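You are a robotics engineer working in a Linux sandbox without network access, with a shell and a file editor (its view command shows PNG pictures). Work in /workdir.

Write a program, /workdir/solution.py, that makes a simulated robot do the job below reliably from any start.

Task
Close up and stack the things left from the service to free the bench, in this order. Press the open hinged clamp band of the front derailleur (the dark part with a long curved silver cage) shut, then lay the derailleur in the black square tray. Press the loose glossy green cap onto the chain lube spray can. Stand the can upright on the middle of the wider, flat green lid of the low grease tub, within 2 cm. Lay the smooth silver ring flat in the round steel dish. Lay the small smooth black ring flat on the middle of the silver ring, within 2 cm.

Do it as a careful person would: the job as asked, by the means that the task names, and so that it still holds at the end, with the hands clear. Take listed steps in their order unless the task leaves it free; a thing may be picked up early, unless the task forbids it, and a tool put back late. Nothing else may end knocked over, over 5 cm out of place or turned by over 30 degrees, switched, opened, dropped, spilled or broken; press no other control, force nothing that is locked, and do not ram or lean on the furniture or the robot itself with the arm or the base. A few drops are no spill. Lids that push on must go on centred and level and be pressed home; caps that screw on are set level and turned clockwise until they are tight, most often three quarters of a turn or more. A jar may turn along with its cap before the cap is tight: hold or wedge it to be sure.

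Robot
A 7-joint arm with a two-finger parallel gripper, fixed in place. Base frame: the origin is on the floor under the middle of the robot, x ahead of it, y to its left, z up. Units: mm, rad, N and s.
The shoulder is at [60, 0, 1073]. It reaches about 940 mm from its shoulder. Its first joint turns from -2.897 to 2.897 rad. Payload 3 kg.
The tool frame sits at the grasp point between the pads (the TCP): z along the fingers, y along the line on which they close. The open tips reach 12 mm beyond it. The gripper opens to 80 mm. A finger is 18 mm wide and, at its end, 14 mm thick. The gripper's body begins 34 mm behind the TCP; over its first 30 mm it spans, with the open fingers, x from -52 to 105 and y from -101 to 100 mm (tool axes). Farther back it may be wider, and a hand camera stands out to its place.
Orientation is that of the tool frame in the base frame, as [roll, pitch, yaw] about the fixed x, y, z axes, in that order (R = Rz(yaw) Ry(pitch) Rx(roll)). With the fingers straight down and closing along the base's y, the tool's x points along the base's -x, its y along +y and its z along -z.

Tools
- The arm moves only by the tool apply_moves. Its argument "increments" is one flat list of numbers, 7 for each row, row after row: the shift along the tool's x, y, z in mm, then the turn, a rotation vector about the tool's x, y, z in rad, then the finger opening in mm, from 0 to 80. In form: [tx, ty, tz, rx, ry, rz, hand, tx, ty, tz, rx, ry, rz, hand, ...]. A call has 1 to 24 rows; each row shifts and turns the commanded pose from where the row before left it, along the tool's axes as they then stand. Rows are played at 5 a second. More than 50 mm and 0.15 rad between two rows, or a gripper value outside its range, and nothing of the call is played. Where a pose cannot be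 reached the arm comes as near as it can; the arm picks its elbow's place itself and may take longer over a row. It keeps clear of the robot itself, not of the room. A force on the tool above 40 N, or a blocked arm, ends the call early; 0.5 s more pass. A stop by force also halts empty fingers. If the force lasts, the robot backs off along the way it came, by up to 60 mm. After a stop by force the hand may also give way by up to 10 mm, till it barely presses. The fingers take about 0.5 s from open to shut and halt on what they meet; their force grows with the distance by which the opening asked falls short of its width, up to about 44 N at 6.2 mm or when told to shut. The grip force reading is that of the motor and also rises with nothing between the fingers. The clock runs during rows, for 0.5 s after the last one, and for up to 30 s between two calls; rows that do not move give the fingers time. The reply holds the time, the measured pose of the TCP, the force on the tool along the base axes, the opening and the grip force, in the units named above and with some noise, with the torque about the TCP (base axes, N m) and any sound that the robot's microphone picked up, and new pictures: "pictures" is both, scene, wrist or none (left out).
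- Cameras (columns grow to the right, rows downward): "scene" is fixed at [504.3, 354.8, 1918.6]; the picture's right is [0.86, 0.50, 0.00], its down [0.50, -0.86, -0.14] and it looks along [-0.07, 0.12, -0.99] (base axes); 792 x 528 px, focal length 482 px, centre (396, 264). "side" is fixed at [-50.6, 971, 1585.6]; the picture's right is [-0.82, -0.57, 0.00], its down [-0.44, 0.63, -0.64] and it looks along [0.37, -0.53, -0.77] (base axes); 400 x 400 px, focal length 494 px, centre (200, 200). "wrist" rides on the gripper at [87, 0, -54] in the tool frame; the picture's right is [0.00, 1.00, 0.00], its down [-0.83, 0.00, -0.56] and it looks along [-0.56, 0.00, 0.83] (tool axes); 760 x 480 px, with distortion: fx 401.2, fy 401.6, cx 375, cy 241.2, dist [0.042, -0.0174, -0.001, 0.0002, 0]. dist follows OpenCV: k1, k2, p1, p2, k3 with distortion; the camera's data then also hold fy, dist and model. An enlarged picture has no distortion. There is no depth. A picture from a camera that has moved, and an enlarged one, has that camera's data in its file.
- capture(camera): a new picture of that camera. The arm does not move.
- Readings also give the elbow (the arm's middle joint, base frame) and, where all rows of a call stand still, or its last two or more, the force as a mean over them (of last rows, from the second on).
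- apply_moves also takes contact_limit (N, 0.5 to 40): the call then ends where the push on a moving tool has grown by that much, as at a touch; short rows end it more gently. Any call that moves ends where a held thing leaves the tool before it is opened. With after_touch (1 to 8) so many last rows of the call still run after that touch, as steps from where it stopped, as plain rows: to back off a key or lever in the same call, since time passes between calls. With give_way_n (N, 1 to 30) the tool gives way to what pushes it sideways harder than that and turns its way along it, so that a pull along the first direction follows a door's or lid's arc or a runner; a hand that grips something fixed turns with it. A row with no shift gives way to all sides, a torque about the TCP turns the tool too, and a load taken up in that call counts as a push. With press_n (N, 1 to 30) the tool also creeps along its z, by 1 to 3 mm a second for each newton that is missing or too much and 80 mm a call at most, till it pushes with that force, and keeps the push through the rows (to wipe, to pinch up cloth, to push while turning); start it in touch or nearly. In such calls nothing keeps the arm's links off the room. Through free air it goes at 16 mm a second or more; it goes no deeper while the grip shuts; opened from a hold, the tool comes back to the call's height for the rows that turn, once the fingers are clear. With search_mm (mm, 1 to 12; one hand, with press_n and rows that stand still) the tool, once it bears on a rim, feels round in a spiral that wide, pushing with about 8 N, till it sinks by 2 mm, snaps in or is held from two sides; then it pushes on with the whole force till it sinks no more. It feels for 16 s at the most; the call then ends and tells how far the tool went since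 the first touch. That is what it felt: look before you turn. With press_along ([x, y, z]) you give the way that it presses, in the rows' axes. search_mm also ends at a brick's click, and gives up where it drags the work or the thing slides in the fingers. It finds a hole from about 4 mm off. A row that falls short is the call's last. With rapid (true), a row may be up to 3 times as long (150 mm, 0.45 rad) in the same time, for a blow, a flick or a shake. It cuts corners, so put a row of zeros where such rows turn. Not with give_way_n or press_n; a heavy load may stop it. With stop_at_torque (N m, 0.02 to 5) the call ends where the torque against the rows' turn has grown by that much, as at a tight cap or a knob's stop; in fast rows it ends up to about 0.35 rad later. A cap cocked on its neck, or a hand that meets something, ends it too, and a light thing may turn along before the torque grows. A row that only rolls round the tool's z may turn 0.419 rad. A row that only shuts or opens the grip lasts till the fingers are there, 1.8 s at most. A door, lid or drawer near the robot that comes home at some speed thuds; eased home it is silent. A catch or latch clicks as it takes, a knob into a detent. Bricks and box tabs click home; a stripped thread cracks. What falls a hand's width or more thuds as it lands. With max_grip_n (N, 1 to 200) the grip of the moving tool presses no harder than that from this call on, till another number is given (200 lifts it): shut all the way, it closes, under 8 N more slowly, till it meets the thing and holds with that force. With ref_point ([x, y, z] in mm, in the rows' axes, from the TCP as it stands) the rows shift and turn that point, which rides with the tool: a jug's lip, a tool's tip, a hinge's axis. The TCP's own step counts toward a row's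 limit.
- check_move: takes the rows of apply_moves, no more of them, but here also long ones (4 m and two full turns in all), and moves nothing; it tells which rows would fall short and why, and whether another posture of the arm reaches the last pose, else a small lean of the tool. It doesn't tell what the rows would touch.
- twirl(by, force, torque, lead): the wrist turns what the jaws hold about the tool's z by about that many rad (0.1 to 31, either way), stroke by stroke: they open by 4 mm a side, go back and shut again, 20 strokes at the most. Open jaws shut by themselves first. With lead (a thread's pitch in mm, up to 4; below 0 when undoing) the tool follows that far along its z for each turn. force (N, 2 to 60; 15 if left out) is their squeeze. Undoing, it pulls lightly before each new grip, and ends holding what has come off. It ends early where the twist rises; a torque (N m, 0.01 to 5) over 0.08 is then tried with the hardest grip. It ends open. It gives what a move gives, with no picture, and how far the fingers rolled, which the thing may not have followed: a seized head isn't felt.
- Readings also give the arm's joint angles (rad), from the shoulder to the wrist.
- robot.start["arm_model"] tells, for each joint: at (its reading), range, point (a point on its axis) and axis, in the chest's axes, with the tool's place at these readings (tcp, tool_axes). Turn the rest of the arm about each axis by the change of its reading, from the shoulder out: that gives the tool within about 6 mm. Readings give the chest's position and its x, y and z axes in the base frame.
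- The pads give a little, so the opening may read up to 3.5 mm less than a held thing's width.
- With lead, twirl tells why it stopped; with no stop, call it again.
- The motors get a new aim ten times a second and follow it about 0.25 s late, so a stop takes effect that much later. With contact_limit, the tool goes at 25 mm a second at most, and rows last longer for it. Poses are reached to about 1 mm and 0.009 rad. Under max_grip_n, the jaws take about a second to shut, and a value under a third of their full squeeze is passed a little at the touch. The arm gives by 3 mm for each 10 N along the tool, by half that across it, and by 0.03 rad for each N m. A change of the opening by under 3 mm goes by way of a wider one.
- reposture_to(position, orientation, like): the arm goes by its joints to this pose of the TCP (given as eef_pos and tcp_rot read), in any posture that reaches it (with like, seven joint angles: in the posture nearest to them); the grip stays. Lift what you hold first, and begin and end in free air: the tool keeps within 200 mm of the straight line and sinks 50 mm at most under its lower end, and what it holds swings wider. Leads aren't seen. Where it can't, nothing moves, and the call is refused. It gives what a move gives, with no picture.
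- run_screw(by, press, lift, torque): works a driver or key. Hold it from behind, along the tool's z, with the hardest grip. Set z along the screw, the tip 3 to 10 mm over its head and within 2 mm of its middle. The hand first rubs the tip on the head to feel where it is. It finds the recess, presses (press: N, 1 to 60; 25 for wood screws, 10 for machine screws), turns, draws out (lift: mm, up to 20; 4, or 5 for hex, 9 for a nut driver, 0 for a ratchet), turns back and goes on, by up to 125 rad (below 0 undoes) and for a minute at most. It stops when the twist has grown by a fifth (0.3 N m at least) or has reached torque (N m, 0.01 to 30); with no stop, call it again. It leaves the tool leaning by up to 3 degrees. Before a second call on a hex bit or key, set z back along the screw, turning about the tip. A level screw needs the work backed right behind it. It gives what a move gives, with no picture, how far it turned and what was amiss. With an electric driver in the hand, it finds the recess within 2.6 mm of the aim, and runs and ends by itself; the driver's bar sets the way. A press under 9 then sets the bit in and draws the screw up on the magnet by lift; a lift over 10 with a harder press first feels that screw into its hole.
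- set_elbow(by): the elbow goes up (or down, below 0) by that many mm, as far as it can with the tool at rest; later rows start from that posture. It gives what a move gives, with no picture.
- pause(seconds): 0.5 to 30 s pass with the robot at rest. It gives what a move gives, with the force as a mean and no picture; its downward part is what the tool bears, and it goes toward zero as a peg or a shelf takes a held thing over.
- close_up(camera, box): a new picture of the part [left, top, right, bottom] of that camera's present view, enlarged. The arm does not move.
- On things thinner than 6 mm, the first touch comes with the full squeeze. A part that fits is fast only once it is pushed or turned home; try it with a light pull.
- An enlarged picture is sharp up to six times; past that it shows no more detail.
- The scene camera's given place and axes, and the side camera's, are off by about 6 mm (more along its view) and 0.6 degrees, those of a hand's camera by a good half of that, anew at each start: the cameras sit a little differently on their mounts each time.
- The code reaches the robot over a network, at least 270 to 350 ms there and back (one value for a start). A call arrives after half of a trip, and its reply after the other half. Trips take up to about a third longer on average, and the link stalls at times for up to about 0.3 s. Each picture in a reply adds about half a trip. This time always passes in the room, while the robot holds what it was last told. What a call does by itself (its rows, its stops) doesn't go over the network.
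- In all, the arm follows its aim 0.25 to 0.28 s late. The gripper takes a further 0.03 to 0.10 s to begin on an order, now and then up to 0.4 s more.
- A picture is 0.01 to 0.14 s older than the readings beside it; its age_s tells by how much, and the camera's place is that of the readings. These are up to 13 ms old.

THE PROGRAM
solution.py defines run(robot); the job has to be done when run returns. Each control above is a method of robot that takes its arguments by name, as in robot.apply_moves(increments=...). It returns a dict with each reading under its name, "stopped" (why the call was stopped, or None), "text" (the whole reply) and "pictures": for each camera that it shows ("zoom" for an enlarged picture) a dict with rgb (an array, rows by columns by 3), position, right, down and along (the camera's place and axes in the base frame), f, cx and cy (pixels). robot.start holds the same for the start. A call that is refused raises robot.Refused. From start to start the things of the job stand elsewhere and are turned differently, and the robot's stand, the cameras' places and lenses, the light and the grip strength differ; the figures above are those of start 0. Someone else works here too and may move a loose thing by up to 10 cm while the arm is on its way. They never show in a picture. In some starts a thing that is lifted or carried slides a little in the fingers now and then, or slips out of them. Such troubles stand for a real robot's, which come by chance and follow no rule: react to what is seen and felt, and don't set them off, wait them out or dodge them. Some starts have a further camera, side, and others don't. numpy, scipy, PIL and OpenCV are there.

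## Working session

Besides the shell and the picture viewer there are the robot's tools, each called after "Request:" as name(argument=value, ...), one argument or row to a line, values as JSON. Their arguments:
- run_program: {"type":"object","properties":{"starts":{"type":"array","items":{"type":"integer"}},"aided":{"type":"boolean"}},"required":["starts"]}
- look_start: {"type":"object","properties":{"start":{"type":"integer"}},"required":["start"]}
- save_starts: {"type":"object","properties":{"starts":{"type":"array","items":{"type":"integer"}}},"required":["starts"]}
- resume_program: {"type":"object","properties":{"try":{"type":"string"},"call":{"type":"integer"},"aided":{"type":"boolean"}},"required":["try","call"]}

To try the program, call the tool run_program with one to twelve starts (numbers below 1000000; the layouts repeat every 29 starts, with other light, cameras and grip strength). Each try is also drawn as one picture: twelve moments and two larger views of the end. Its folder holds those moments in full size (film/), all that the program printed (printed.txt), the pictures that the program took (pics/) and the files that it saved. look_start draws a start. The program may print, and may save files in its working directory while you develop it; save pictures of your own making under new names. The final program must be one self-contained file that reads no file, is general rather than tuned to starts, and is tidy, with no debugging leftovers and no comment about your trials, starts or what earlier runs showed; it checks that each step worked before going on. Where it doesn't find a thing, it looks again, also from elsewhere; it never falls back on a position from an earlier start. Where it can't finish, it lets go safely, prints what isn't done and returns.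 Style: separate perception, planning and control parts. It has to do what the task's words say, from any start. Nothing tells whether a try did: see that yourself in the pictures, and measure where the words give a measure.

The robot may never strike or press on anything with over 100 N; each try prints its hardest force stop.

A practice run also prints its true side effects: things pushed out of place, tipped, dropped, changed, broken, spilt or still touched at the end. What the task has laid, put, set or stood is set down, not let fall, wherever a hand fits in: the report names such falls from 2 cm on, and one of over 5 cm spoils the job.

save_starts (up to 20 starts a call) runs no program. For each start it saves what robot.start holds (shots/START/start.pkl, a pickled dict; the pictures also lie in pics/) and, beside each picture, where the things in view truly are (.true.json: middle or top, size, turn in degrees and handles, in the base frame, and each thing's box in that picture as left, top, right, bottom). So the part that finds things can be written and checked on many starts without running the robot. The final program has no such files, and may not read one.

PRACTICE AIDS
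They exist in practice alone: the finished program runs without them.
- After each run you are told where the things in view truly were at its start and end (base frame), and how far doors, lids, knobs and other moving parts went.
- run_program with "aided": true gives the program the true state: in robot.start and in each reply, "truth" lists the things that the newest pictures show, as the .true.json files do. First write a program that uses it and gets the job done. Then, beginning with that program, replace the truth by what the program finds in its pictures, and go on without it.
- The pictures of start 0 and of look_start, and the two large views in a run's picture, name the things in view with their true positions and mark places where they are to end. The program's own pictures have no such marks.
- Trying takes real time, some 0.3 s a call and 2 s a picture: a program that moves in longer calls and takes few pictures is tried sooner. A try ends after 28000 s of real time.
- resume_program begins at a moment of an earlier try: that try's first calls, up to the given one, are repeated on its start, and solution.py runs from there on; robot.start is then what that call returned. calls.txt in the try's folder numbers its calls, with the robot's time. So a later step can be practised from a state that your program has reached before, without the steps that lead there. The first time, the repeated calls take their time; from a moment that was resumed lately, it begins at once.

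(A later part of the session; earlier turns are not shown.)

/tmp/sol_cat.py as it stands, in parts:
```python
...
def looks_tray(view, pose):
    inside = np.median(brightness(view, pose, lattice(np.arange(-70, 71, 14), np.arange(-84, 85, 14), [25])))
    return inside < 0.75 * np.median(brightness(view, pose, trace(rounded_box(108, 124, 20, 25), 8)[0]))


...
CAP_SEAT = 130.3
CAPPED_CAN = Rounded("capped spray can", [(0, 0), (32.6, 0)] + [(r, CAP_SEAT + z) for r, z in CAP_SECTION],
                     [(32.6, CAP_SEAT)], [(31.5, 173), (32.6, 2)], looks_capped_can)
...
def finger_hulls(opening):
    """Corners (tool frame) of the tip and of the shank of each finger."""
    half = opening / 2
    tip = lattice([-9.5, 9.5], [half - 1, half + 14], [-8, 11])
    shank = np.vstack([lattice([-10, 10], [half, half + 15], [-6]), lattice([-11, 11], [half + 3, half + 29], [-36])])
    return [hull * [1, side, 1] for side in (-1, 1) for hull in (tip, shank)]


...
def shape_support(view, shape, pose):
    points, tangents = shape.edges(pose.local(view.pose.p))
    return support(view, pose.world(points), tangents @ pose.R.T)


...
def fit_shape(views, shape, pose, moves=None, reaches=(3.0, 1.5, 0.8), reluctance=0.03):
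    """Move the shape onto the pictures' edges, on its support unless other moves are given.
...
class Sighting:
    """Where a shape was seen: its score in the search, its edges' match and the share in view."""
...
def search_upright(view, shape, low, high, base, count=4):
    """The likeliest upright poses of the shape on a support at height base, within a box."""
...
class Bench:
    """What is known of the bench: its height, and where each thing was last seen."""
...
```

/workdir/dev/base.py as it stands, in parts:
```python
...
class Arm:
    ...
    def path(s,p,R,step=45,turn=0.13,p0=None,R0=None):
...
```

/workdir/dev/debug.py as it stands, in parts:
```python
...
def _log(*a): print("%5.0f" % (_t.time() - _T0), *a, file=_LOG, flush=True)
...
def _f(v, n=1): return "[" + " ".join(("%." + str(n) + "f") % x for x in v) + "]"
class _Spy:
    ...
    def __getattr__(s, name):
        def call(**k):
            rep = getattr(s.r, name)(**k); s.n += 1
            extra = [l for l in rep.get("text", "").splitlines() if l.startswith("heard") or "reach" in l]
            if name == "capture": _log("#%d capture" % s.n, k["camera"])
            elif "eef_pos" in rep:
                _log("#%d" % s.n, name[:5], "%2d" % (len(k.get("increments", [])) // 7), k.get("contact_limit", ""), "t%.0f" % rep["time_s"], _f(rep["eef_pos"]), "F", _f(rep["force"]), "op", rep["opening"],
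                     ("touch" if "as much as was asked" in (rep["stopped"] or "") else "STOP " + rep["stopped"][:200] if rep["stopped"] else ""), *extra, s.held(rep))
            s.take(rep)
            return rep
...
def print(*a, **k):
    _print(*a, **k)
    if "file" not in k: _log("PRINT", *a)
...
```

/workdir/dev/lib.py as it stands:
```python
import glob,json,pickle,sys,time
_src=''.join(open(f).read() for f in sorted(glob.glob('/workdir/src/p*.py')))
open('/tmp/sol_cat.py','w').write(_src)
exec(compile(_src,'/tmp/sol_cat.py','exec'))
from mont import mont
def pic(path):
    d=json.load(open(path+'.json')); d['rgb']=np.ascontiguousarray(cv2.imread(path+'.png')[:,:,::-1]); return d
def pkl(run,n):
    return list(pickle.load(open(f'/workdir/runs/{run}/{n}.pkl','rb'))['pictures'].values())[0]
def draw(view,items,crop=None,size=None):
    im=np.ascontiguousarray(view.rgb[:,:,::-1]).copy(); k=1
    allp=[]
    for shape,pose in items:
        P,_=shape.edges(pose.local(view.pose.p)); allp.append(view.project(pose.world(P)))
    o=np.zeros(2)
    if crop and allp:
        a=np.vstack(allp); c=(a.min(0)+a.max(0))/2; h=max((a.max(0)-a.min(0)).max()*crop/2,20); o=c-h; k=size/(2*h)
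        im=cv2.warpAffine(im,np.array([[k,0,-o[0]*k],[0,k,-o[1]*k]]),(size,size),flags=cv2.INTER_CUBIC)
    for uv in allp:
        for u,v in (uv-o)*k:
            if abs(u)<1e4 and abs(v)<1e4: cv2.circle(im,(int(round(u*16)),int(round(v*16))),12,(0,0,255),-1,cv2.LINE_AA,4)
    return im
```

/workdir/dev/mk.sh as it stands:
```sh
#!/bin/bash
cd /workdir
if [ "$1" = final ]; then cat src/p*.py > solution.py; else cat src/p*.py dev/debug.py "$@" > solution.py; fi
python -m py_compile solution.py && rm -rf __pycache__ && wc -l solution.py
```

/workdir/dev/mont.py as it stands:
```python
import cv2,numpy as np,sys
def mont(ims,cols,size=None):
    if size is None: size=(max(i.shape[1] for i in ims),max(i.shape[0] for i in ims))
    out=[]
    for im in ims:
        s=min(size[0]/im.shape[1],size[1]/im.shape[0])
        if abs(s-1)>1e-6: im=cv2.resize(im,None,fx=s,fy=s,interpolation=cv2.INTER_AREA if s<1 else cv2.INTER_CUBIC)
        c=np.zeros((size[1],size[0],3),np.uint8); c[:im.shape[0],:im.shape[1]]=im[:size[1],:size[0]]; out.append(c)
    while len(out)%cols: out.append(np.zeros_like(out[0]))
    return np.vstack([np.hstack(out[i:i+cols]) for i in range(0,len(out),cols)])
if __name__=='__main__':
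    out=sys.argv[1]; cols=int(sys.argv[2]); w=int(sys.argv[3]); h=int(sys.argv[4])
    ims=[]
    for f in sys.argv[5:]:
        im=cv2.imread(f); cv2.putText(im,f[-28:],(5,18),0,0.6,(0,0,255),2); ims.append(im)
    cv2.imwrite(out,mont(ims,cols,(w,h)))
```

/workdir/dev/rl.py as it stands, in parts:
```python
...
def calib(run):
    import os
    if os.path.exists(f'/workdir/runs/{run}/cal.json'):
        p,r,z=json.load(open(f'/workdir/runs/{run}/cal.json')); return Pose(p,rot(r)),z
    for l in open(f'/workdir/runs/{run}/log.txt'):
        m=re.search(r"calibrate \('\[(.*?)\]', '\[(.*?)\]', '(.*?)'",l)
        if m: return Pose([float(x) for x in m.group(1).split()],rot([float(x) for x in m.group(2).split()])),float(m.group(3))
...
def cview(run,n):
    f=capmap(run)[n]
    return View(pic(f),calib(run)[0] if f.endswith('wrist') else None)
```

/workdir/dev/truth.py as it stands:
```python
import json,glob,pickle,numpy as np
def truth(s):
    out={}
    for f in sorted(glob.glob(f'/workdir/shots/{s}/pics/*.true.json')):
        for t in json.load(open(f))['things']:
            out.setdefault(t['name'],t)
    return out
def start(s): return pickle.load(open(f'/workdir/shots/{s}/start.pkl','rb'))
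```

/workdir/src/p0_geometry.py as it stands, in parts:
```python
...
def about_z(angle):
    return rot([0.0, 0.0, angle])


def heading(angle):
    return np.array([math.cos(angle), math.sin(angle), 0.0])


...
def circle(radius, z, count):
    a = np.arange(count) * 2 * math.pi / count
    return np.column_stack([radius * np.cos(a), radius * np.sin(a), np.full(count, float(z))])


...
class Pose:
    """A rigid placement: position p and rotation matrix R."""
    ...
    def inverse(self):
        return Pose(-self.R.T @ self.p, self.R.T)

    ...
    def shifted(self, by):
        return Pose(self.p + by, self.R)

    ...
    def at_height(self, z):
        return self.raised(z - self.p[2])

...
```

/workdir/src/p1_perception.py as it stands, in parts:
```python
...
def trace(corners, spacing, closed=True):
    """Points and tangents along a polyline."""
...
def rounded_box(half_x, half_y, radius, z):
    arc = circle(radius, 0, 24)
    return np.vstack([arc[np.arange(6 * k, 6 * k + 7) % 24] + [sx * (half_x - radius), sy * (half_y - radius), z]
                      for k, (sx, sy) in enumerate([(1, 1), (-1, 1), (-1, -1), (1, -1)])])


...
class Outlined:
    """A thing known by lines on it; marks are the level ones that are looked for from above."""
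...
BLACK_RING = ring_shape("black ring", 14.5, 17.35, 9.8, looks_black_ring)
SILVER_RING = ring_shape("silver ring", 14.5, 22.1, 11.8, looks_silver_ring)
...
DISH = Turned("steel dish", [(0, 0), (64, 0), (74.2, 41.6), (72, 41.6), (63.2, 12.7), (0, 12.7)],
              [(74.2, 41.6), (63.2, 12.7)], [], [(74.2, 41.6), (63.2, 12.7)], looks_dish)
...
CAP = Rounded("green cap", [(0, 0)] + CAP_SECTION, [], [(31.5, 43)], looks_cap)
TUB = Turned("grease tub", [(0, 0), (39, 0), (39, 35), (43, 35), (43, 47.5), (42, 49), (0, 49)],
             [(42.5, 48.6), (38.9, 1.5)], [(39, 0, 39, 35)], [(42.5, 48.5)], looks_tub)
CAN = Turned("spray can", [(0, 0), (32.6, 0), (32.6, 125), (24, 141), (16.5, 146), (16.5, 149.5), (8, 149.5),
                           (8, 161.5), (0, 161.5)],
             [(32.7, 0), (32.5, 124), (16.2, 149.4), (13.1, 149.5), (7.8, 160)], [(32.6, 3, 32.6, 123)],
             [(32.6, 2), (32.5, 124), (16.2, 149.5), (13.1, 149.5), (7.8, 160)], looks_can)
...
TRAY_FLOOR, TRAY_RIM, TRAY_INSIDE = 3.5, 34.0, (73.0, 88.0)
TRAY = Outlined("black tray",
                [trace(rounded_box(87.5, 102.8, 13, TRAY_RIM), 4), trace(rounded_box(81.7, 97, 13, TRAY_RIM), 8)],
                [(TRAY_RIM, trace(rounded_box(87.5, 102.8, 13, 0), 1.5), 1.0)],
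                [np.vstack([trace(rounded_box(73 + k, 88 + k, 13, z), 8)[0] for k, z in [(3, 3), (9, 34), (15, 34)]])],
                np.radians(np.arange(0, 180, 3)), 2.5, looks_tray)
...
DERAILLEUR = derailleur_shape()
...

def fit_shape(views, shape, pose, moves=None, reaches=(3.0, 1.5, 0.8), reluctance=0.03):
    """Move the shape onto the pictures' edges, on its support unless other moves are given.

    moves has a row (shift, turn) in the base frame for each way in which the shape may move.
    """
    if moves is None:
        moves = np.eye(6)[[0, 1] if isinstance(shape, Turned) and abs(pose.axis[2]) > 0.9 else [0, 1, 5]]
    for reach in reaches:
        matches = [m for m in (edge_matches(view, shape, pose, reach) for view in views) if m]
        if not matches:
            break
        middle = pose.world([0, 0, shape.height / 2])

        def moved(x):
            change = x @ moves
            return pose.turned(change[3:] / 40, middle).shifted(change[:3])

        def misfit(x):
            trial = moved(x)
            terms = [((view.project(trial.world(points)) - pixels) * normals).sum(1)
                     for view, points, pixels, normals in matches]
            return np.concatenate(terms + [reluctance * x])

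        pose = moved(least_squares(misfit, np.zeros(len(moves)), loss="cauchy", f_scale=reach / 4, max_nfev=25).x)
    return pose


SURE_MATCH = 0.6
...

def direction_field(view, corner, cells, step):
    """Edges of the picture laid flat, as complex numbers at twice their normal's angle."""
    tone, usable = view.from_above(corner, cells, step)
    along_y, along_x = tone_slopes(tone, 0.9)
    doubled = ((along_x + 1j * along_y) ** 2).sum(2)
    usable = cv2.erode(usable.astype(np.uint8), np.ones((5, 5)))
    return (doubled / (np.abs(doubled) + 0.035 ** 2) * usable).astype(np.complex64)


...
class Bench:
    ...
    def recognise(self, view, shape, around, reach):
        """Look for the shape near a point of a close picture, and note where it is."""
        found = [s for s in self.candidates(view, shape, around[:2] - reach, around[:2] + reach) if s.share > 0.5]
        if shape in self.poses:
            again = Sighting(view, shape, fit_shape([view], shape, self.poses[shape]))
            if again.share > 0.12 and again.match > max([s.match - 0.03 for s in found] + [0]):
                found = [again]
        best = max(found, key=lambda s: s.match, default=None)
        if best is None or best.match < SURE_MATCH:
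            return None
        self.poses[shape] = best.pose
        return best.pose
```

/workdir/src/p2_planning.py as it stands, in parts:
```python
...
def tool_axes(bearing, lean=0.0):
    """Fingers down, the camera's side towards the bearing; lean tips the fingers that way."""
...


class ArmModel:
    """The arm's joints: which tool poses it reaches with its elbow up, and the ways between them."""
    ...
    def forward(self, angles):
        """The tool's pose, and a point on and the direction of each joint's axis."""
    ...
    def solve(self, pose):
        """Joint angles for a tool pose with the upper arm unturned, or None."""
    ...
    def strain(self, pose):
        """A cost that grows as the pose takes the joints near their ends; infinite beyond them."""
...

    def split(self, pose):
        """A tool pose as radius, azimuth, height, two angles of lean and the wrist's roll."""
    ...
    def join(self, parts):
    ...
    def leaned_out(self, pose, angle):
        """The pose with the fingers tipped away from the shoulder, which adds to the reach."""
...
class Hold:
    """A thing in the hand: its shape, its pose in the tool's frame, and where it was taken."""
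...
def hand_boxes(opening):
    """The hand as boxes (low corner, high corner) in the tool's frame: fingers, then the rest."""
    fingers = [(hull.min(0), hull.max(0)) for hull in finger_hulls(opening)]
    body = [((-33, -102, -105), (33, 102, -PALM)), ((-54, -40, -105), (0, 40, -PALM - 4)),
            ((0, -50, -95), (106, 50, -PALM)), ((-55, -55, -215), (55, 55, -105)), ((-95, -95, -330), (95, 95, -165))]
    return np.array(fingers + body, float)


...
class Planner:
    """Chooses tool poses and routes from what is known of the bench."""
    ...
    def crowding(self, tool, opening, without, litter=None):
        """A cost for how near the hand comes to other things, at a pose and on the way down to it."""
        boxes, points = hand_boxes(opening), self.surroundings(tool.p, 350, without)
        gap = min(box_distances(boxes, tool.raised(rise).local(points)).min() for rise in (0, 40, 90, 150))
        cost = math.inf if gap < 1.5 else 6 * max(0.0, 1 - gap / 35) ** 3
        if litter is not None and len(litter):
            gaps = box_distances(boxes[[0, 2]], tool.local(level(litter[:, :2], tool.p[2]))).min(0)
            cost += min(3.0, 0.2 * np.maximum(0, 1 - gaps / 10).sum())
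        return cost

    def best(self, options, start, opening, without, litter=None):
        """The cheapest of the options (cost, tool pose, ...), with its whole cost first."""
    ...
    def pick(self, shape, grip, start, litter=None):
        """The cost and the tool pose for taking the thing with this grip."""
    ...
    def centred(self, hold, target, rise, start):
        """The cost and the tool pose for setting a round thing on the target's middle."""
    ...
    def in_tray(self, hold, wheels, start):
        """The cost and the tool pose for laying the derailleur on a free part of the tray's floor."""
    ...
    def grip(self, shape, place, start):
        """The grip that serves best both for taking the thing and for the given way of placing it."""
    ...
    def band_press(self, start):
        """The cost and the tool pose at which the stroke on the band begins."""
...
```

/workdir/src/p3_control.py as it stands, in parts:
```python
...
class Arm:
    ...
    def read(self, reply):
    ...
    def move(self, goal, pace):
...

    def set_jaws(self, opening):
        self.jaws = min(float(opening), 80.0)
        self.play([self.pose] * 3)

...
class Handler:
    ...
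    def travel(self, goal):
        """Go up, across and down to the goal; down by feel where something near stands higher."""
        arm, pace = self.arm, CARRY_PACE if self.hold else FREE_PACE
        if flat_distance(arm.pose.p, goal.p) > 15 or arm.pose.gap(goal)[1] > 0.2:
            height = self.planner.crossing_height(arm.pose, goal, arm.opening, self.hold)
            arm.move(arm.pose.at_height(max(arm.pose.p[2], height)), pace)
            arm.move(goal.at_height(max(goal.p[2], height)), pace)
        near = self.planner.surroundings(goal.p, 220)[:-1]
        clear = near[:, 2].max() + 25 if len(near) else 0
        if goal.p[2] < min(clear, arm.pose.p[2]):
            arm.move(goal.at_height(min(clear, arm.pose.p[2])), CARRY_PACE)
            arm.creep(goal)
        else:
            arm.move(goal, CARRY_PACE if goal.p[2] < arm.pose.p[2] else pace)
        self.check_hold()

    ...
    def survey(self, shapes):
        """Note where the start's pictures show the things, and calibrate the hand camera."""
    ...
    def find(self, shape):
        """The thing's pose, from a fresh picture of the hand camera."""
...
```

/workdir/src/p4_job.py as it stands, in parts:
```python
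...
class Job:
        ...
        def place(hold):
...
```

```bash
cd /workdir && ls runs/014_start9; grep -m1 "out of reach" runs/014_start9/log.txt | cut -c80-700; sed -n 18,23p runs/014_start9/calls.txt | cut -c1-260; python - <<'E'
import sys; sys.path.insert(0,'dev')
from truth import *
for s in range(0,24):
    st=start(s); print(s,st['joint angles'],st['eef_pos'],st['chest position'],[round(x,2) for x in st['arm_model']['range'][0]], st['arm_model']['axis'][0])
E
```

```text
calls.txt
film
film.png
log.txt
pics
printed.txt
solution.py
ch, approached as far as the arm can: row 3 (row 3: joint 1 at its end (1 is at the shoulder); short by 16.0 mm and 0.052 rad) 
18 55.6 s apply_moves
19 56.6 s apply_moves
20 57.0 s capture
21 61.3 s apply_moves
22 64.2 s pause
23 65.7 s apply_moves
0 [1.299, -0.475, 0.131, 2.323, 0.063, 1.29, 1.398] [107.8, 407.4, 1157.0] [0.0, 0.0, 1073.0] [-2.86, 2.86] [0.0, 0.0, 1.0]
1 [0.346, -0.627, 0.007, 2.616, 0.003, 1.154, 0.349] [391.8, 122.0, 1089.9] [0.0, -0.0, 1073.2] [-2.86, 2.86] [0.0, 0.0, 1.0]
2 [0.251, -0.531, 0.017, 2.601, 0.01, 1.072, 0.264] [422.0, 101.0, 1068.8] [0.1, 0.0, 1073.0] [-2.86, 2.86] [0.0, 0.0, 1.0]
3 [0.094, -0.677, 0.021, 2.569, 0.014, 1.25, 0.106] [402.5, 40.6, 1121.4] [0.1, 0.0, 1073.1] [-2.86, 2.86] [0.0, 0.0, 1.0]
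4 [0.836, -0.295, 0.003, 2.433, 0.002, 1.004, 0.84] [355.6, 329.7, 1055.6] [0.2, -0.0, 1073.1] [-2.86, 2.86] [0.0, 0.0, 1.0]
5 [0.89, -0.326, 0.007, 2.358, 0.002, 1.11, 0.895] [337.7, 348.3, 1095.0] [-0.2, 0.0, 1072.9] [-2.86, 2.86] [0.0, 0.0, 1.0]
6 [0.218, -0.688, 0.019, 2.559, 0.014, 1.271, 0.23] [392.1, 82.3, 1127.8] [-0.1, 0.1, 1073.0] [-2.86, 2.86] [0.0, 0.0, 1.0]
7 [0.518, -0.408, 0.023, 2.265, 0.01, 1.285, 0.536] [427.5, 222.9, 1159.2] [0.1, 0.1, 1072.9] [-2.86, 2.86] [0.0, 0.0, 1.0]
8 [1.084, -0.082, 0.033, 2.04, 0.003, 1.183, 1.115] [292.3, 477.5, 1119.3] [0.1, -0.2, 1072.9] [-2.86, 2.86] [0.0, 0.0, 1.0]
9 [0.915, -0.777, -0.553, 2.698, -0.412, 1.171, 0.667] [380.1, 103.7, 1061.2] [0.0, 0.1, 1073.0] [-2.86, 2.86] [0.0, 0.0, 1.0]
10 [1.089, -0.372, 0.431, 2.309, 0.166, 1.178, 1.431] [61.2, 447.2, 1116.1] [0.0, -0.1, 1073.1] [-2.86, 2.86] [0.0, 0.0, 1.0]
11 [0.885, -0.197, 0.028, 2.089, 0.005, 1.25, 0.909] [363.5, 394.0, 1149.0] [-0.1, -0.2, 1073.0] [-2.86, 2.86] [0.0, 0.0, 1.0]
12 [0.113, -0.36, 0.012, 2.494, 0.005, 1.007, 0.122] [479.7, 53.3, 1055.4] [0.2, 0.1, 1072.9] [-2.86, 2.86] [0.0, 0.0, 1.0]
13 [1.042, -0.45, 0.646, 2.436, 0.298, 1.093, 1.496] [-11.8, 423.5, 1072.7] [-0.2, -0.1, 1073.0] [-2.86, 2.86] [0.0, 0.0, 1.0]
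14 [0.536, -0.241, 0.016, 2.384, 0.005, 0.998, 0.55] [451.9, 241.9, 1054.0] [0.0, 0.1, 1072.8] [-2.86, 2.86] [0.0, 0.0, 1.0]
15 [0.707, -0.464, 0.014, 2.447, 0.007, 1.159, 0.717] [363.9, 267.7, 1107.4] [0.2, -0.2, 1072.9] [-2.86, 2.86] [0.0, 0.0, 1.0]
16 [0.302, -0.614, -0.014, 2.658, -0.009, 1.1, 0.295] [398.0, 100.0, 1070.6] [0.0, 0.1, 1072.9] [-2.86, 2.86] [0.0, 0.0, 1.0]
17 [0.124, -0.532, 0.007, 2.583, 0.003, 1.091, 0.127] [434.1, 48.8, 1075.9] [0.0, 0.1, 1072.9] [-2.86, 2.86] [0.0, 0.0, 1.0]
18 [-0.045, -0.592, -0.019, 2.498, -0.01, 1.236, -0.058] [429.1, -25.0, 1125.9] [-0.0, 0.1, 1073.0] [-2.86, 2.86] [0.0, 0.0, 1.0]
19 [-0.061, -0.476, -0.031, 2.454, -0.016, 1.162, -0.084] [460.0, -39.0, 1108.1] [-0.1, 0.0, 1072.9] [-2.86, 2.86] [0.0, 0.0, 1.0]
20 [1.272, -0.319, 0.017, 2.377, 0.005, 1.086, 1.286] [182.7, 427.8, 1085.6] [0.1, -0.0, 1073.0] [-2.86, 2.86] [0.0, 0.0, 1.0]
21 [0.159, -0.403, 0.024, 2.335, 0.01, 1.21, 0.176] [481.1, 79.3, 1130.2] [0.1, -0.1, 1073.1] [-2.86, 2.86] [0.0, 0.0, 1.0]
22 [-0.141, -0.36, -0.026, 2.426, -0.01, 1.073, -0.161] [484.8, -73.2, 1080.5] [0.0, -0.2, 1072.8] [-2.86, 2.86] [0.0, 0.0, 1.0]
23 [0.75, -0.351, 0.003, 2.358, 0.002, 1.134, 0.754] [380.5, 301.1, 1103.3] [-0.0, 0.1, 1072.9] [-2.86, 2.86] [0.0, 0.0, 1.0]
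```

```bash
cd /workdir && python - <<'E'
s=open('dev/debug.py').read()
s=s.replace('''"op", rep["opening"],''','''"op", rep["opening"], "q", _f(rep["joint angles"], 1),''')
open('dev/debug.py','w').write(s)
E
cat > dev/x_survey.py <<'E'
def run(robot):
    job = Job(_Spy(robot))
    job.handler.survey([DERAILLEUR, TRAY, CAN, CAP, TUB, SILVER_RING, DISH, BLACK_RING])
    h = job.handler; a = h.arm
    h.find(DERAILLEUR)
    q = h.model.solve(a.pose)
    _log("want", _f(q, 2))
    try:
        rep = job.handler.robot.reposture_to(position=a.pose.p.tolist(), orientation=Rotation.from_matrix(a.pose.R).as_euler("xyz").tolist(), like=q.tolist())
        _log(rep["text"][:600].replace("\n", " | "))
    except robot.Refused as e:
        _log("refused", e)
E
dev/mk.sh dev/x_survey.py
```

```text
1644 solution.py
```

Request:
run_program(
  starts=[9],
  aided=true,
)

```text
start 9: the program ran to its end; ended at 62 s after 21 calls; force stops 0; side effects: none; picture: runs/015_start9/film.png
truly, at the start (base frame, mm): derailleur clamp band middle [604.0, 461.0, 798.0], turned to 100.0 degrees (shut 0.0, open 100.0); front derailleur middle [566.0, 438.0, 778.0], turned 158.0 degrees; gear tray top [785.0, 344.0, 763.0], turned -158.0 degrees; chain lube can middle [152.0, 886.0, 841.0], turned 96.0 degrees; grease tub lid middle [237.0, 746.0, 802.0], turned -45.0 degrees; headset cup middle [465.0, 552.0, 766.0], turned -71.0 degrees; parts dish top [350.0, 612.0, 774.0], turned 134.0 degrees; headset spacer middle [343.0, 423.0, 765.0], turned 172.0 degrees; derailleur cable arm middle [506.0, 374.0, 798.0], turned to -0.0 degrees (shut 0.0, open 25.0)
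truly, at the end (base frame, mm): derailleur clamp band middle [604.0, 461.0, 798.0], turned to 100.0 degrees (shut 0.0, open 100.0); front derailleur middle [566.0, 438.0, 778.0], turned 158.0 degrees; gear tray top [785.0, 344.0, 763.0], turned -158.0 degrees; chain lube can middle [152.0, 886.0, 841.0], turned 96.0 degrees; grease tub lid middle [237.0, 746.0, 802.0], turned -45.0 degrees; headset cup middle [465.0, 552.0, 766.0], turned -71.0 degrees; parts dish top [350.0, 612.0, 774.0], turned 134.0 degrees; headset spacer middle [343.0, 423.0, 765.0], turned 172.0 degrees; derailleur cable arm middle [506.0, 374.0, 798.0], turned to -0.0 degrees (shut 0.0, open 25.0); derailleur cage middle [540.0, 464.0, 802.0], slid to -0.0 (shut 0.0, open 12.0); 16-tooth sprocket middle [629.0, 545.0, 761.0], turned -45.0 degrees; jockey wheel middle [736.0, 389.0, 767.0], turned -38.0 degrees; worn brake pad middle [543.0, 625.0, 765.0], turned -55.0 degrees; gear tray middle [785.0, 344.0, 777.0], turned -158.0 degrees; steel parts dish middle [350.0, 612.0, 781.0], turned 134.0 degrees; new brake pad middle [586.0, 665.0, 765.0], turned -46.0 degrees
truly, parts that move: derailleur clamp band turns from 0 (shut) to 100 (open) degrees: 100 at the start, 100 to 100 on the way, 100 at the end; derailleur cable arm turns from 0 (shut) to 25 (open) degrees: -0 at the start, -0 to -0 on the way, -0 at the end; derailleur cage slides from 0 (shut) to 12 (open) mm: -0 at the start, -0 to -0 on the way, -0 at the end; left pedal spindle turns from 0 (shut) to 360 (open) degrees: -0 at the start, -0 to -0 on the way, -0 at the end
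```

```bash
cd /workdir && grep -v "leads\|capture" runs/015_start9/log.txt | sed 's/F \[[^]]*\]//' | cut -c1-330
```

```text
   19 #1 apply 24  t19 [358.8 289.0 1037.5]  op 80.0 q [1.5 -0.6 -0.7 2.7 -0.8 0.9 -0.9]  
   21 #2 apply 17  t24 [294.9 396.9 1025.1]  op 80.0 q [1.9 -0.5 -0.8 2.6 -1.1 0.7 -1.7]  
   21 #3 apply  1  t25 [296.5 395.9 1025.0]  op 80.0 q [1.9 -0.4 -0.8 2.6 -1.1 0.7 -1.7]  
   24 #5 apply 15  t29 [501.4 465.0 1023.7]  op 80.0 q [1.6 0.5 -1.0 1.7 0.5 1.1 -1.9]  
   24 #6 apply  1  t30 [501.8 462.9 1025.9]  op 80.0 q [1.6 0.5 -1.0 1.7 0.5 1.1 -1.9]  
   28 #8 apply 24  t36 [388.6 547.5 1023.9]  op 80.0 q [1.9 0.7 -1.2 1.7 0.9 1.4 0.5]  
   28 #9 apply  7  t38 [372.2 557.5 1022.7]  op 80.0 q [2.0 0.8 -1.3 1.7 0.9 1.4 0.8]  
   29 #10 apply  1  t40 [371.4 557.7 1025.5]  op 80.0 q [1.9 0.7 -1.2 1.7 0.9 1.5 0.8]  
   32 #12 apply 15  t45 [126.4 376.2 1154.5]  op 80.0 q [2.0 -0.6 -0.5 2.4 -0.3 1.3 0.7]  
   32 #13 apply  1  t46 [125.8 374.0 1155.5]  op 80.0 q [2.0 -0.7 -0.5 2.4 -0.3 1.3 0.7]  
   34 #15 apply 10  t49 [322.8 328.7 1025.2]  op 80.0 q [1.9 -0.5 -0.9 2.5 -0.5 1.0 0.3]  
   35 #16 apply  1  t50 [322.5 329.9 1025.3]  op 80.0 q [1.9 -0.5 -0.9 2.5 -0.5 1.0 0.3]  
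   37    calibrate ('[1.3 0.2 0.4]', '[0.0027 -0.0013 0.0001]', '759.09')
   37    plan 0.00 [593.26 0.70 1024.09 0.00 0.00 -0.08]
   39 #18 apply  8  t55 [512.9 381.4 1022.3]  op 80.0 q [2.7 -0.5 -1.9 1.9 -0.5 1.1 0.2]  
   39 #19 apply  1  t56 [512.5 384.4 1024.2]  op 80.0 q [2.7 -0.5 -1.9 1.9 -0.5 1.1 0.3]  
   42    seen derailleur [567.2 436.0 759.1] yaw 159 tilt 0 match 0.88 share 1.00 err [1.2 -2.0]
   42 want [0.70 0.18 0.00 1.96 -0.00 1.00 -0.08]
   44 #21 repos  0  t62 [512.3 384.1 1024.2]  op 80.0 q [0.7 0.2 -0.0 2.0 0.0 1.0 -0.1]  
   44 time_s: 62.3 | eef_pos: [512.3, 384.1, 1024.2] | tcp_rot: [3.141, 0.0, -2.356] | force: [-0.2, 0.1, -0.6] | torque: [-0.04, -0.01, -0.01] | opening: 80.0 | gripper_force: 0.2 | joint angles: [0.709, 0.18, -0.003, 1.962, 0.0, 1.002, -0.08] | elbow: [165.5, 86.9, 1370.2] | chest position: [0.0, 0.2, 1073.0] | chest axes: [[1
```

```bash
cd /workdir && grep -B12 -m1 "cannot both" runs/014_start5/log.txt | cut -c1-150 | grep -v apply; cat > dev/t21.py <<'E'
import sys; sys.path.insert(0,'dev')
from lib import *
from truth import *
st=start(9); m=ArmModel(st)
for q in ([2.7,-.5,-1.9,1.9,-.5,1.1,.3],[1.9,.7,-1.2,1.7,.9,1.5,.8],[1.6,.5,-1.0,1.7,.5,1.1,-1.9],[1.9,-.5,-.9,2.5,-.5,1.0,.3],[1.0,.6,-.6,1.3,.35,1.2,.3]):
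    q=np.array(q); t=m.forward(q)[0]; g=m.solve(t)
    P=np.array([m.forward(q+(g-q)*s)[0].p for s in np.linspace(0,1,11)])-t.p
    print(np.round(t.p),'sink',P[:,2].min().round(),'rise',P[:,2].max().round(),'side',np.hypot(P[:,0],P[:,1]).max().round())
for z in (790,850,900,960,1025):
    out=[]
    for lean in (0,.08,.16,.24):
        r=700
        while m.strain(m.leaned_out(Pose(m.shoulder+r*heading(.4),tool_axes(.4+math.pi)).at_height(z),lean))<math.inf: r+=5
        out.append(r-5)
    print(z,out)
E
python dev/t21.py
```

```text
  125    plan 0.22 [745.51 0.35 1023.61 0.00 0.00 -0.69]
  129 #40 capture wrist
  132    seen black tray [798.0 323.7 758.6] yaw 34 tilt 0 match 0.74 share 1.00 err [-1.0 4.7]
  132    plan 0.01 [611.90 0.52 1023.61 0.00 0.00 -0.79]
  135 #43 capture wrist
  143    seen derailleur [610.4 375.6 758.6] yaw 147 tilt 0 match 0.85 share 1.00 err [2.4 -1.4]
  143    plan inf
  143    plan inf
  143 PRINT lay the derailleur in the tray: the arm cannot both take and place the derailleur
[ 536.  373. 1032.] sink 0.0 rise 169.0 side 22.0
[ 369.  532. 1010.] sink -58.0 rise 0.0 side 22.0
[ 538.  459. 1058.] sink -36.0 rise 0.0 side 9.0
[ 311.  353. 1031.] sink -0.0 rise 24.0 side 3.0
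[ 681.  401. 1091.] sink -14.0 rise 0.0 side 3.0
790 [800, 815, 830, 845]
850 [805, 820, 835, 850]
900 [805, 820, 835, 850]
960 [795, 815, 830, 845]
1025 [785, 805, 820, 840]
```

```bash
cd /workdir && cat dev/rl.py && python - <<'E'
import sys; sys.path.insert(0,'dev')
from rl import *
ims=[]
v=cview('014_start5',40); 
ims.append(draw(v,[(TRAY,Pose([798.0,323.7,758.6],about_z(math.radians(34))))]))
v=cview('014_start5',43); 
ims.append(draw(v,[(DERAILLEUR,Pose([610.4,375.6,758.6],about_z(math.radians(147))))]))
cv2.imwrite('view/m1.png',np.hstack(ims))
E
```

```text
from lib import *
import re
def calib(run):
    import os
    if os.path.exists(f'/workdir/runs/{run}/cal.json'):
        p,r,z=json.load(open(f'/workdir/runs/{run}/cal.json')); return Pose(p,rot(r)),z
    for l in open(f'/workdir/runs/{run}/log.txt'):
        m=re.search(r"calibrate \('\[(.*?)\]', '\[(.*?)\]', '(.*?)'",l)
        if m: return Pose([float(x) for x in m.group(1).split()],rot([float(x) for x in m.group(2).split()])),float(m.group(3))
def rview(run,n,cam='wrist'):
    return View(pic(f'/workdir/runs/{run}/pics/{n:03d}_{cam}'),calib(run)[0] if cam=='wrist' else None)
def capmap(run):
    ns=[int(re.search(r'#(\d+) capture',l).group(1)) for l in open(f'/workdir/runs/{run}/log.txt') if ' capture ' in l]
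    fs=[f[:-4] for f in sorted(glob.glob(f'/workdir/runs/{run}/pics/*.png'),key=lambda f:int(f.split('/')[-1].split('_')[0])) if not f.split('/')[-1].startswith('000')]
    return dict(zip(ns,fs))
def cview(run,n):
    f=capmap(run)[n]
    return View(pic(f),calib(run)[0] if f.endswith('wrist') else None)
```

View /workdir/view/m1.png

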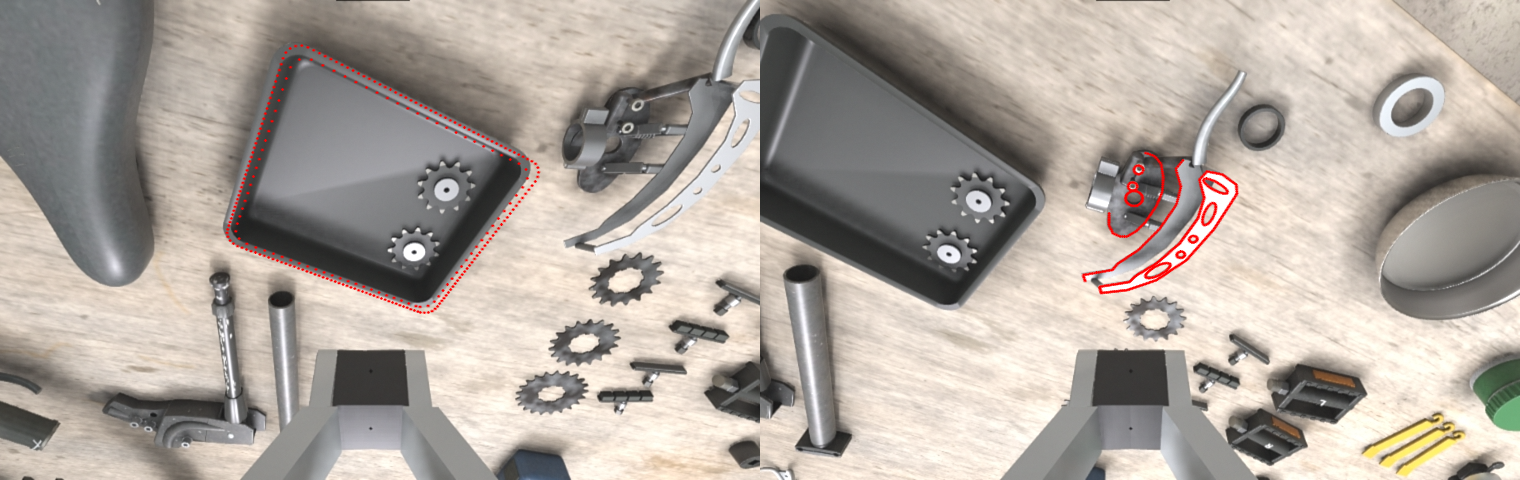

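```bash
cd /workdir && cat > dev/t22.py <<'E'
import sys; sys.path.insert(0,'dev')
from rl import *
from truth import *
import os
for d in sorted(glob.glob('runs/01[34]_*')):
    run=d.split('/')[1]; s=int(run.split('start')[1]); t=truth(s).get('gear tray')
    if not t: continue
    c=np.array(t.get('top',t.get('centre'))); last=None; k=0
    for l in open(d+'/log.txt'):
        m=re.search(r'#(\d+) capture wrist',l)
        if m: last=int(m.group(1))
        if 'seen black tray' in l and k==0:
            k+=1; v=cview(run,last); z=calib(run)[1]
            f=search_upright(v,TRAY,c[:2]-170,c[:2]+170,z)
            tp=fit_shape([v],TRAY,Pose([*c[:2],z],about_z(math.radians(t['yaw']))))
            print(run,last,l.split('match')[1].strip(),'| search',[(np.round(x.pose.p[:2]-c[:2],1).tolist(),round(x.match,2),round(x.score,2)) for x in f[:2]],'| true-fit',np.round(tp.p[:2]-c[:2],1),round(shape_support(v,TRAY,tp)[0],2),looks_tray(v,tp))
E
python dev/t22.py
```

```text
013_start1 34 0.93 share 1.00 err [-1.7 0.4] | search [([-1.8, 0.3], 0.93, 0.93), ([-18.9, 20.7], 0.64, 0.78)] | true-fit [-1.8  0.3] 0.93 True
013_start3 33 0.94 share 1.00 err [-0.2 0.9] | search [([-0.2, 0.9], 0.94, 0.85), ([-6.1, 1.9], 0.79, 0.82)] | true-fit [-0.2  0.9] 0.94 True
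014_start10 36 0.73 share 1.00 err [-2.0 5.1] | search [([1.2, -0.9], 0.74, 0.81), ([-2.0, 5.1], 0.72, 0.82)] | true-fit [-0.6  1.6] 0.91 True
014_start11 34 0.92 share 1.00 err [-1.7 -0.9] | search [([-0.2, 0.2], 0.86, 0.87), ([-23.9, -14.6], 0.61, 0.73)] | true-fit [-1.7 -0.9] 0.92 True
014_start12 37 0.92 share 1.00 err [0.8 0.6] | search [([0.8, 0.6], 0.92, 0.94), ([-13.4, -13.4], 0.65, 0.77)] | true-fit [0.8 0.5] 0.92 True
014_start13 33 0.89 share 1.00 err [-0.2 1.4] | search [([-0.2, 1.4], 0.89, 0.92), ([-23.0, -14.6], 0.54, 0.73)] | true-fit [1.  0.3] 0.89 True
014_start14 34 0.91 share 1.00 err [-1.2 0.1] | search [([2.9, 0.2], 0.74, 0.86), ([2.9, -6.0], 0.59, 0.85)] | true-fit [-1.2  0.1] 0.91 True
014_start15 37 0.86 share 1.00 err [-0.7 0.1] | search [([-0.7, -0.1], 0.86, 0.87), ([-26.2, -1.2], 0.58, 0.7)] | true-fit [-0.7 -0.1] 0.87 True
014_start16 39 0.75 share 1.00 err [6.3 3.1] | search [([4.2, 1.2], 0.7, 0.91), ([-20.8, -15.7], 0.62, 0.76)] | true-fit [ 1.3 -0.5] 0.88 True
014_start4 38 0.72 share 1.00 err [-5.1 -2.7] | search [([-5.0, 0.0], 0.72, 0.86), ([-12.2, -26.4], 0.51, 0.71)] | true-fit [-1.1  0.9] 0.88 True
014_start5 40 0.74 share 1.00 err [-1.0 4.7] | search [([-0.2, 3.2], 0.76, 0.87), ([-5.8, -18.8], 0.63, 0.76)] | true-fit [ 0.9 -1.1] 0.92 True
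```

```bash
cd /workdir && cat > dev/ed.py <<'E'
def sub(f,a,b,n=1):
    s=open(f).read(); assert s.count(a)>=1,(f,a); assert n!=1 or s.count(a)==1,(f,a,s.count(a)); open(f,'w').write(s.replace(a,b))
G='src/p0_geometry.py'; V='src/p1_perception.py'; P='src/p2_planning.py'; C='src/p3_control.py'; J='src/p4_job.py'
E
python - <<'E'
import sys; sys.path.insert(0,'dev')
from ed import *
sub(V,'''TRAY = Outlined("black tray",
                [trace(rounded_box(87.5, 102.8, 13, TRAY_RIM), 4), trace(rounded_box(81.7, 97, 13, TRAY_RIM), 8)],
''','''TRAY = Outlined("black tray", [trace(rounded_box(87.5, 102.8, 13, TRAY_RIM), 4)],
''')
sub(V,"def fit_shape(views, shape, pose, moves=None, reaches=(3.0, 1.5, 0.8), reluctance=0.03):","def fit_shape(views, shape, pose, moves=None, reaches=None, reluctance=0.03):")
sub(V,"    for reach in reaches:\n        matches","    for reach in reaches or ((10.0, 4.0, 1.5, 0.8) if shape is TRAY else (3.0, 1.5, 0.8)):\n        matches")
E
python dev/t22.py | cut -d'|' -f2,3
```

```text
 search [([-1.7, 0.4], 0.9, 0.93), ([-18.9, 20.7], 0.69, 0.78)] | true-fit [-1.7  0.4] 0.9 True
 search [([-0.2, 0.9], 0.92, 0.85), ([-6.2, 1.9], 0.79, 0.83)] | true-fit [-0.2  0.9] 0.91 True
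 search [([1.5, -3.9], 0.72, 0.81), ([-3.0, 7.8], 0.68, 0.82)] | true-fit [-0.6  1.6] 0.87 True
 search [([-1.4, 4.8], 0.71, 0.87), ([-23.4, -8.9], 0.68, 0.73)] | true-fit [ 3.  -0.9] 0.72 True
 search [([0.5, 0.9], 0.91, 0.94), ([-16.6, -15.6], 0.68, 0.77)] | true-fit [0.7 0.6] 0.91 True
 search [([1.0, 0.3], 0.86, 0.92), ([-22.7, -15.1], 0.61, 0.73)] | true-fit [1.1 0.3] 0.86 True
 search [([-1.2, 0.1], 0.89, 0.86), ([-1.3, -5.8], 0.71, 0.85)] | true-fit [-1.2  0. ] 0.89 True
 search [([-0.7, -0.0], 0.84, 0.87), ([-27.3, 0.4], 0.63, 0.7)] | true-fit [-0.7 -0.1] 0.85 True
 search [([1.3, -0.5], 0.82, 0.91), ([-20.7, -15.7], 0.7, 0.76)] | true-fit [ 1.2 -0.5] 0.83 True
 search [([-5.1, 0.2], 0.69, 0.86), ([-12.3, -26.4], 0.58, 0.71)] | true-fit [-0.5  0.5] 0.83 True
 search [([-2.8, 4.0], 0.71, 0.87), ([-9.7, -21.5], 0.71, 0.76)] | true-fit [ 0.9 -1.2] 0.89 True
```

```bash
cd /workdir && python - <<'E'
import sys; sys.path.insert(0,'dev')
from ed import *
sub(V,'''TRAY = Outlined("black tray", [trace(rounded_box(87.5, 102.8, 13, TRAY_RIM), 4)],
''','''TRAY = Outlined("black tray",
                [trace(rounded_box(87.5, 102.8, 13, TRAY_RIM), 4), trace(rounded_box(81.7, 97, 13, TRAY_RIM), 8)],
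''')
sub(V,"def fit_shape(views, shape, pose, moves=None, reaches=None, reluctance=0.03):","def fit_shape(views, shape, pose, moves=None, reaches=(3.0, 1.5, 0.8), reluctance=0.03):")
sub(V,"    for reach in reaches or ((10.0, 4.0, 1.5, 0.8) if shape is TRAY else (3.0, 1.5, 0.8)):\n        matches","    for reach in reaches:\n        matches")
sub(V,'''def direction_field(''','''def refitted(view, shape, sighting):
    """A fit may catch on the wrong one of two close edges; try it from all around as well."""
    for offset in circle(4.5, 0, 8) if sighting.match < 0.88 else ():
        trial = Sighting(view, shape, fit_shape([view], shape, sighting.pose.shifted(offset)))
        if trial.match > sighting.match + 0.03 and trial.share > 0.9 * sighting.share:
            sighting = trial
    return sighting


def direction_field(''')
sub(V,'''        best = max(found, key=lambda s: s.match, default=None)
        if best is None or best.match < SURE_MATCH:
''','''        best = found and refitted(view, shape, max(found, key=lambda s: s.match))
        if not best or best.match < SURE_MATCH:
''')
s=open('dev/t22.py').read()
s=s.replace("for x in f[:2]]","for x in [refitted(v,TRAY,f[0])]]")
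open('dev/t22.py','w').write(s)
E
python dev/t22.py | cut -d'|' -f2,3
```

```text
 search [([-1.8, 0.3], 0.93, 0.93)] | true-fit [-1.8  0.3] 0.93 True
 search [([-0.2, 0.9], 0.94, 0.85)] | true-fit [-0.2  0.9] 0.94 True
 search [([-0.7, 1.7], 0.91, 0.0)] | true-fit [-0.6  1.6] 0.91 True
 search [([-1.7, -0.9], 0.92, 0.0)] | true-fit [-1.7 -0.9] 0.92 True
 search [([0.8, 0.6], 0.92, 0.94)] | true-fit [0.8 0.5] 0.92 True
 search [([-0.2, 1.4], 0.89, 0.92)] | true-fit [1.  0.3] 0.89 True
 search [([-1.2, 0.1], 0.91, 0.0)] | true-fit [-1.2  0.1] 0.91 True
 search [([-0.7, -0.1], 0.86, 0.87)] | true-fit [-0.7 -0.1] 0.87 True
 search [([1.3, -0.5], 0.87, 0.0)] | true-fit [ 1.3 -0.5] 0.88 True
 search [([-1.1, 0.9], 0.88, 0.0)] | true-fit [-1.1  0.9] 0.88 True
 search [([0.9, -1.1], 0.92, 0.0)] | true-fit [ 0.9 -1.1] 0.92 True
```

```bash
cd /workdir && python - <<'E'
import sys; sys.path.insert(0,'dev')
from ed import *
sub(P,'''    """The hand as boxes (low corner, high corner) in the tool's frame: fingers, then the rest."""
    fingers = [(hull.min(0), hull.max(0)) for hull in finger_hulls(opening)]
''','''    """The hand as boxes (low corner, high corner) in the tool's frame, the two finger tips first."""
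    half = opening / 2
    fingers = [np.sort([(-10, side * half, low), (10, side * (half + thick), high)], axis=0)
               for thick, low, high in [(14.5, -7, 11), (19, -15, -7), (24, -25, -15), (29, -36, -25)] for side in (-1, 1)]
''')
sub(P,"boxes[[0, 2]]","boxes[:2]")
sub(P,"math.inf if gap < 1.5 else","math.inf if gap < 1 else")
sub(C,'''    def set_jaws(self, opening):''','''    def untwist(self):
        """Long moves let the elbow drift aside till the first joint runs out; bring it back up."""
        if abs(self.reply["joint angles"][2]) > 0.5:
            self.read(self.robot.set_elbow(by=150))
        angles = self.model.solve(self.pose) if abs(self.reply["joint angles"][2]) > 0.3 else None
        if angles is not None:
            self.read(self.robot.reposture_to(position=self.reply["eef_pos"], orientation=self.reply["tcp_rot"],
                                              like=angles.tolist()))

    def set_jaws(self, opening):''')
sub(C,'''            arm.move(arm.pose.at_height(max(arm.pose.p[2], height)), pace)
            arm.move(goal.at_height(max(goal.p[2], height)), pace)
''','''            for pose in (arm.pose, goal):
                arm.move(pose.at_height(max(pose.p[2], height)), pace)
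                if self.hold is None:
                    arm.untwist()
''')
E
cat > dev/t23.py <<'E'
import sys; sys.path.insert(0,'dev')
from lib import *
from truth import *
N={DERAILLEUR:'front derailleur',TRAY:'gear tray',CAN:'chain lube can',CAP:'lid',TUB:'grease tub lid',SILVER_RING:'headset cup',DISH:'parts dish',BLACK_RING:'headset spacer'}
def world(s):
    st=start(s); t=truth(s); m=ArmModel(st); b=Bench(); pl=Planner(m,b)
    for sh,n in N.items():
        if n in t:
            c=t[n].get('centre',t[n].get('top')); b.poses[sh]=Pose([c[0],c[1],760],about_z(math.radians(t[n]['yaw'])) if not isinstance(sh,Turned) else None)
    return st,t,m,b,pl
if __name__=='__main__':
  for s in map(int,sys.argv[1:]):
    st,t,m,b,pl=world(s); here=Pose(st['eef_pos'],tool_axes(math.pi)); out=[]
    if CAP not in b.poses: print(s,'no cap'); continue
    out.append('band %.1f'%pl.band_press(here)[0])
    W=np.vstack([circle(r,0,20)+[x,y,0] for x,y in [] for r in (8,16,22)]+[np.zeros((0,3))])
    def step(sh,place,after):
        g=pl.grip(sh,place,here)
        if g is None: out.append(sh.name+' NONE'); return
        h=Hold(sh,g.inverse()); a=pl.pick(sh,g,here); c=place(h)
        out.append('%s l%.2f %.1f+%.1f'%(sh.name[:3],math.acos(-g.R[2,2]),a[0],c[0]))
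        del b.poses[sh]; p=c[1]@h.pose
        if after is CAPPED_CAN and sh is CAP: b.poses[CAPPED_CAN]=b.poses.pop(CAN)
        else: b.poses[after]=p
    step(DERAILLEUR,lambda h:pl.in_tray(h,W,here),DERAILLEUR)
    step(CAP,lambda h:pl.centred(h,CAN,CAP_SEAT,here),CAPPED_CAN)
    step(CAPPED_CAN,lambda h:pl.centred(h,TUB,49,here),CAPPED_CAN)
    step(SILVER_RING,lambda h:pl.centred(h,DISH,13.2,here),SILVER_RING)
    step(BLACK_RING,lambda h:pl.centred(h,SILVER_RING,11.8,here),BLACK_RING)
    print(s,' | '.join(out),flush=True)
E
(python dev/t23.py $(seq 0 14) > /tmp/a.txt 2>&1 &  python dev/t23.py $(seq 15 28) > /tmp/b.txt 2>&1; wait); cat /tmp/a.txt /tmp/b.txt
```

```text
0 band 0.2 | der l0.00 0.4+1.0 | gre l0.00 0.1+0.1 | cap l0.00 0.1+0.5 | sil l0.00 0.5+0.1 | bla l0.00 0.7+1.2
1 no cap
2 band 0.0 | der l0.00 0.1+1.5 | gre l0.66 0.3+1.5 | cap l0.66 1.5+0.3 | sil l0.00 0.3+0.0 | bla l0.00 0.0+1.2
3 no cap
4 no cap
5 no cap
6 no cap
7 no cap
8 band 0.4 | der l0.00 1.0+3.0 | gre l0.15 0.1+0.6 | cap l0.15 0.6+0.0 | sil l0.00 0.7+0.0 | bla l0.00 2.3+1.2
9 no cap
10 band 0.5 | der l0.00 0.6+1.2 | gre l0.54 0.5+0.8 | cap l0.54 0.8+0.5 | sil l0.00 0.7+0.1 | bla l0.00 0.7+1.2
11 band 0.1 | der l0.00 0.1+1.0 | gre l0.15 0.4+0.7 | cap l0.15 0.7+0.0 | sil l0.00 0.7+0.2 | bla l0.15 0.1+1.2
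12 no cap
13 band 0.3 | der l0.00 1.5+1.6 | gre l0.00 4.9+1.0 | cap l0.42 0.5+0.7 | sil l0.00 0.4+0.1 | bla l0.00 0.1+1.2
14 band 0.1 | der l0.00 0.3+1.1 | gre l0.00 0.2+0.3 | cap l0.15 0.4+0.5 | sil l0.00 0.5+0.0 | bla l0.00 0.3+1.2
15 band 0.1 | der l0.00 0.2+1.1 | gre l0.30 0.5+0.6 | cap l0.30 0.6+0.1 | sil l0.00 0.5+0.1 | bla l0.00 0.5+1.2
16 no cap
17 no cap
18 no cap
19 band 0.1 | der l0.00 0.1+1.0 | gre l0.00 0.1+0.1 | cap l0.00 0.1+0.0 | sil l0.00 0.8+0.4 | bla l0.15 0.6+1.2
20 band 0.3 | der l0.00 0.4+1.2 | gre l0.00 2.3+0.0 | cap l0.00 0.0+0.5 | sil l0.15 0.9+0.0 | bla l0.00 0.3+1.2
21 no cap
22 no cap
23 band 0.1 | der l0.00 0.1+1.1 | gre l0.42 0.4+0.9 | cap l0.42 0.9+0.4 | sil l0.00 0.0+0.0 | bla l0.00 0.4+1.2
24 band 0.4 | der l0.00 0.5+1.2 | gre l0.15 0.2+0.0 | cap l0.00 0.1+0.1 | sil l0.15 0.2+0.1 | bla l0.15 0.7+1.2
25 no cap
26 band 0.0 | der l0.00 0.0+1.3 | gre l0.66 0.3+0.6 | cap l0.66 0.6+0.3 | sil l0.00 0.5+0.0 | bla l0.00 0.4+1.2
27 band 0.2 | der l0.00 0.4+1.7 | gre l0.00 4.0+0.1 | cap l0.15 0.3+0.9 | sil l0.00 0.4+0.4 | bla l0.00 0.2+1.2
28 band 0.3 | der l0.00 0.4+1.0 | gre l0.42 0.4+0.8 | cap l0.42 0.8+0.0 | sil l0.15 0.2+0.0 | bla l0.00 1.7+1.2
```

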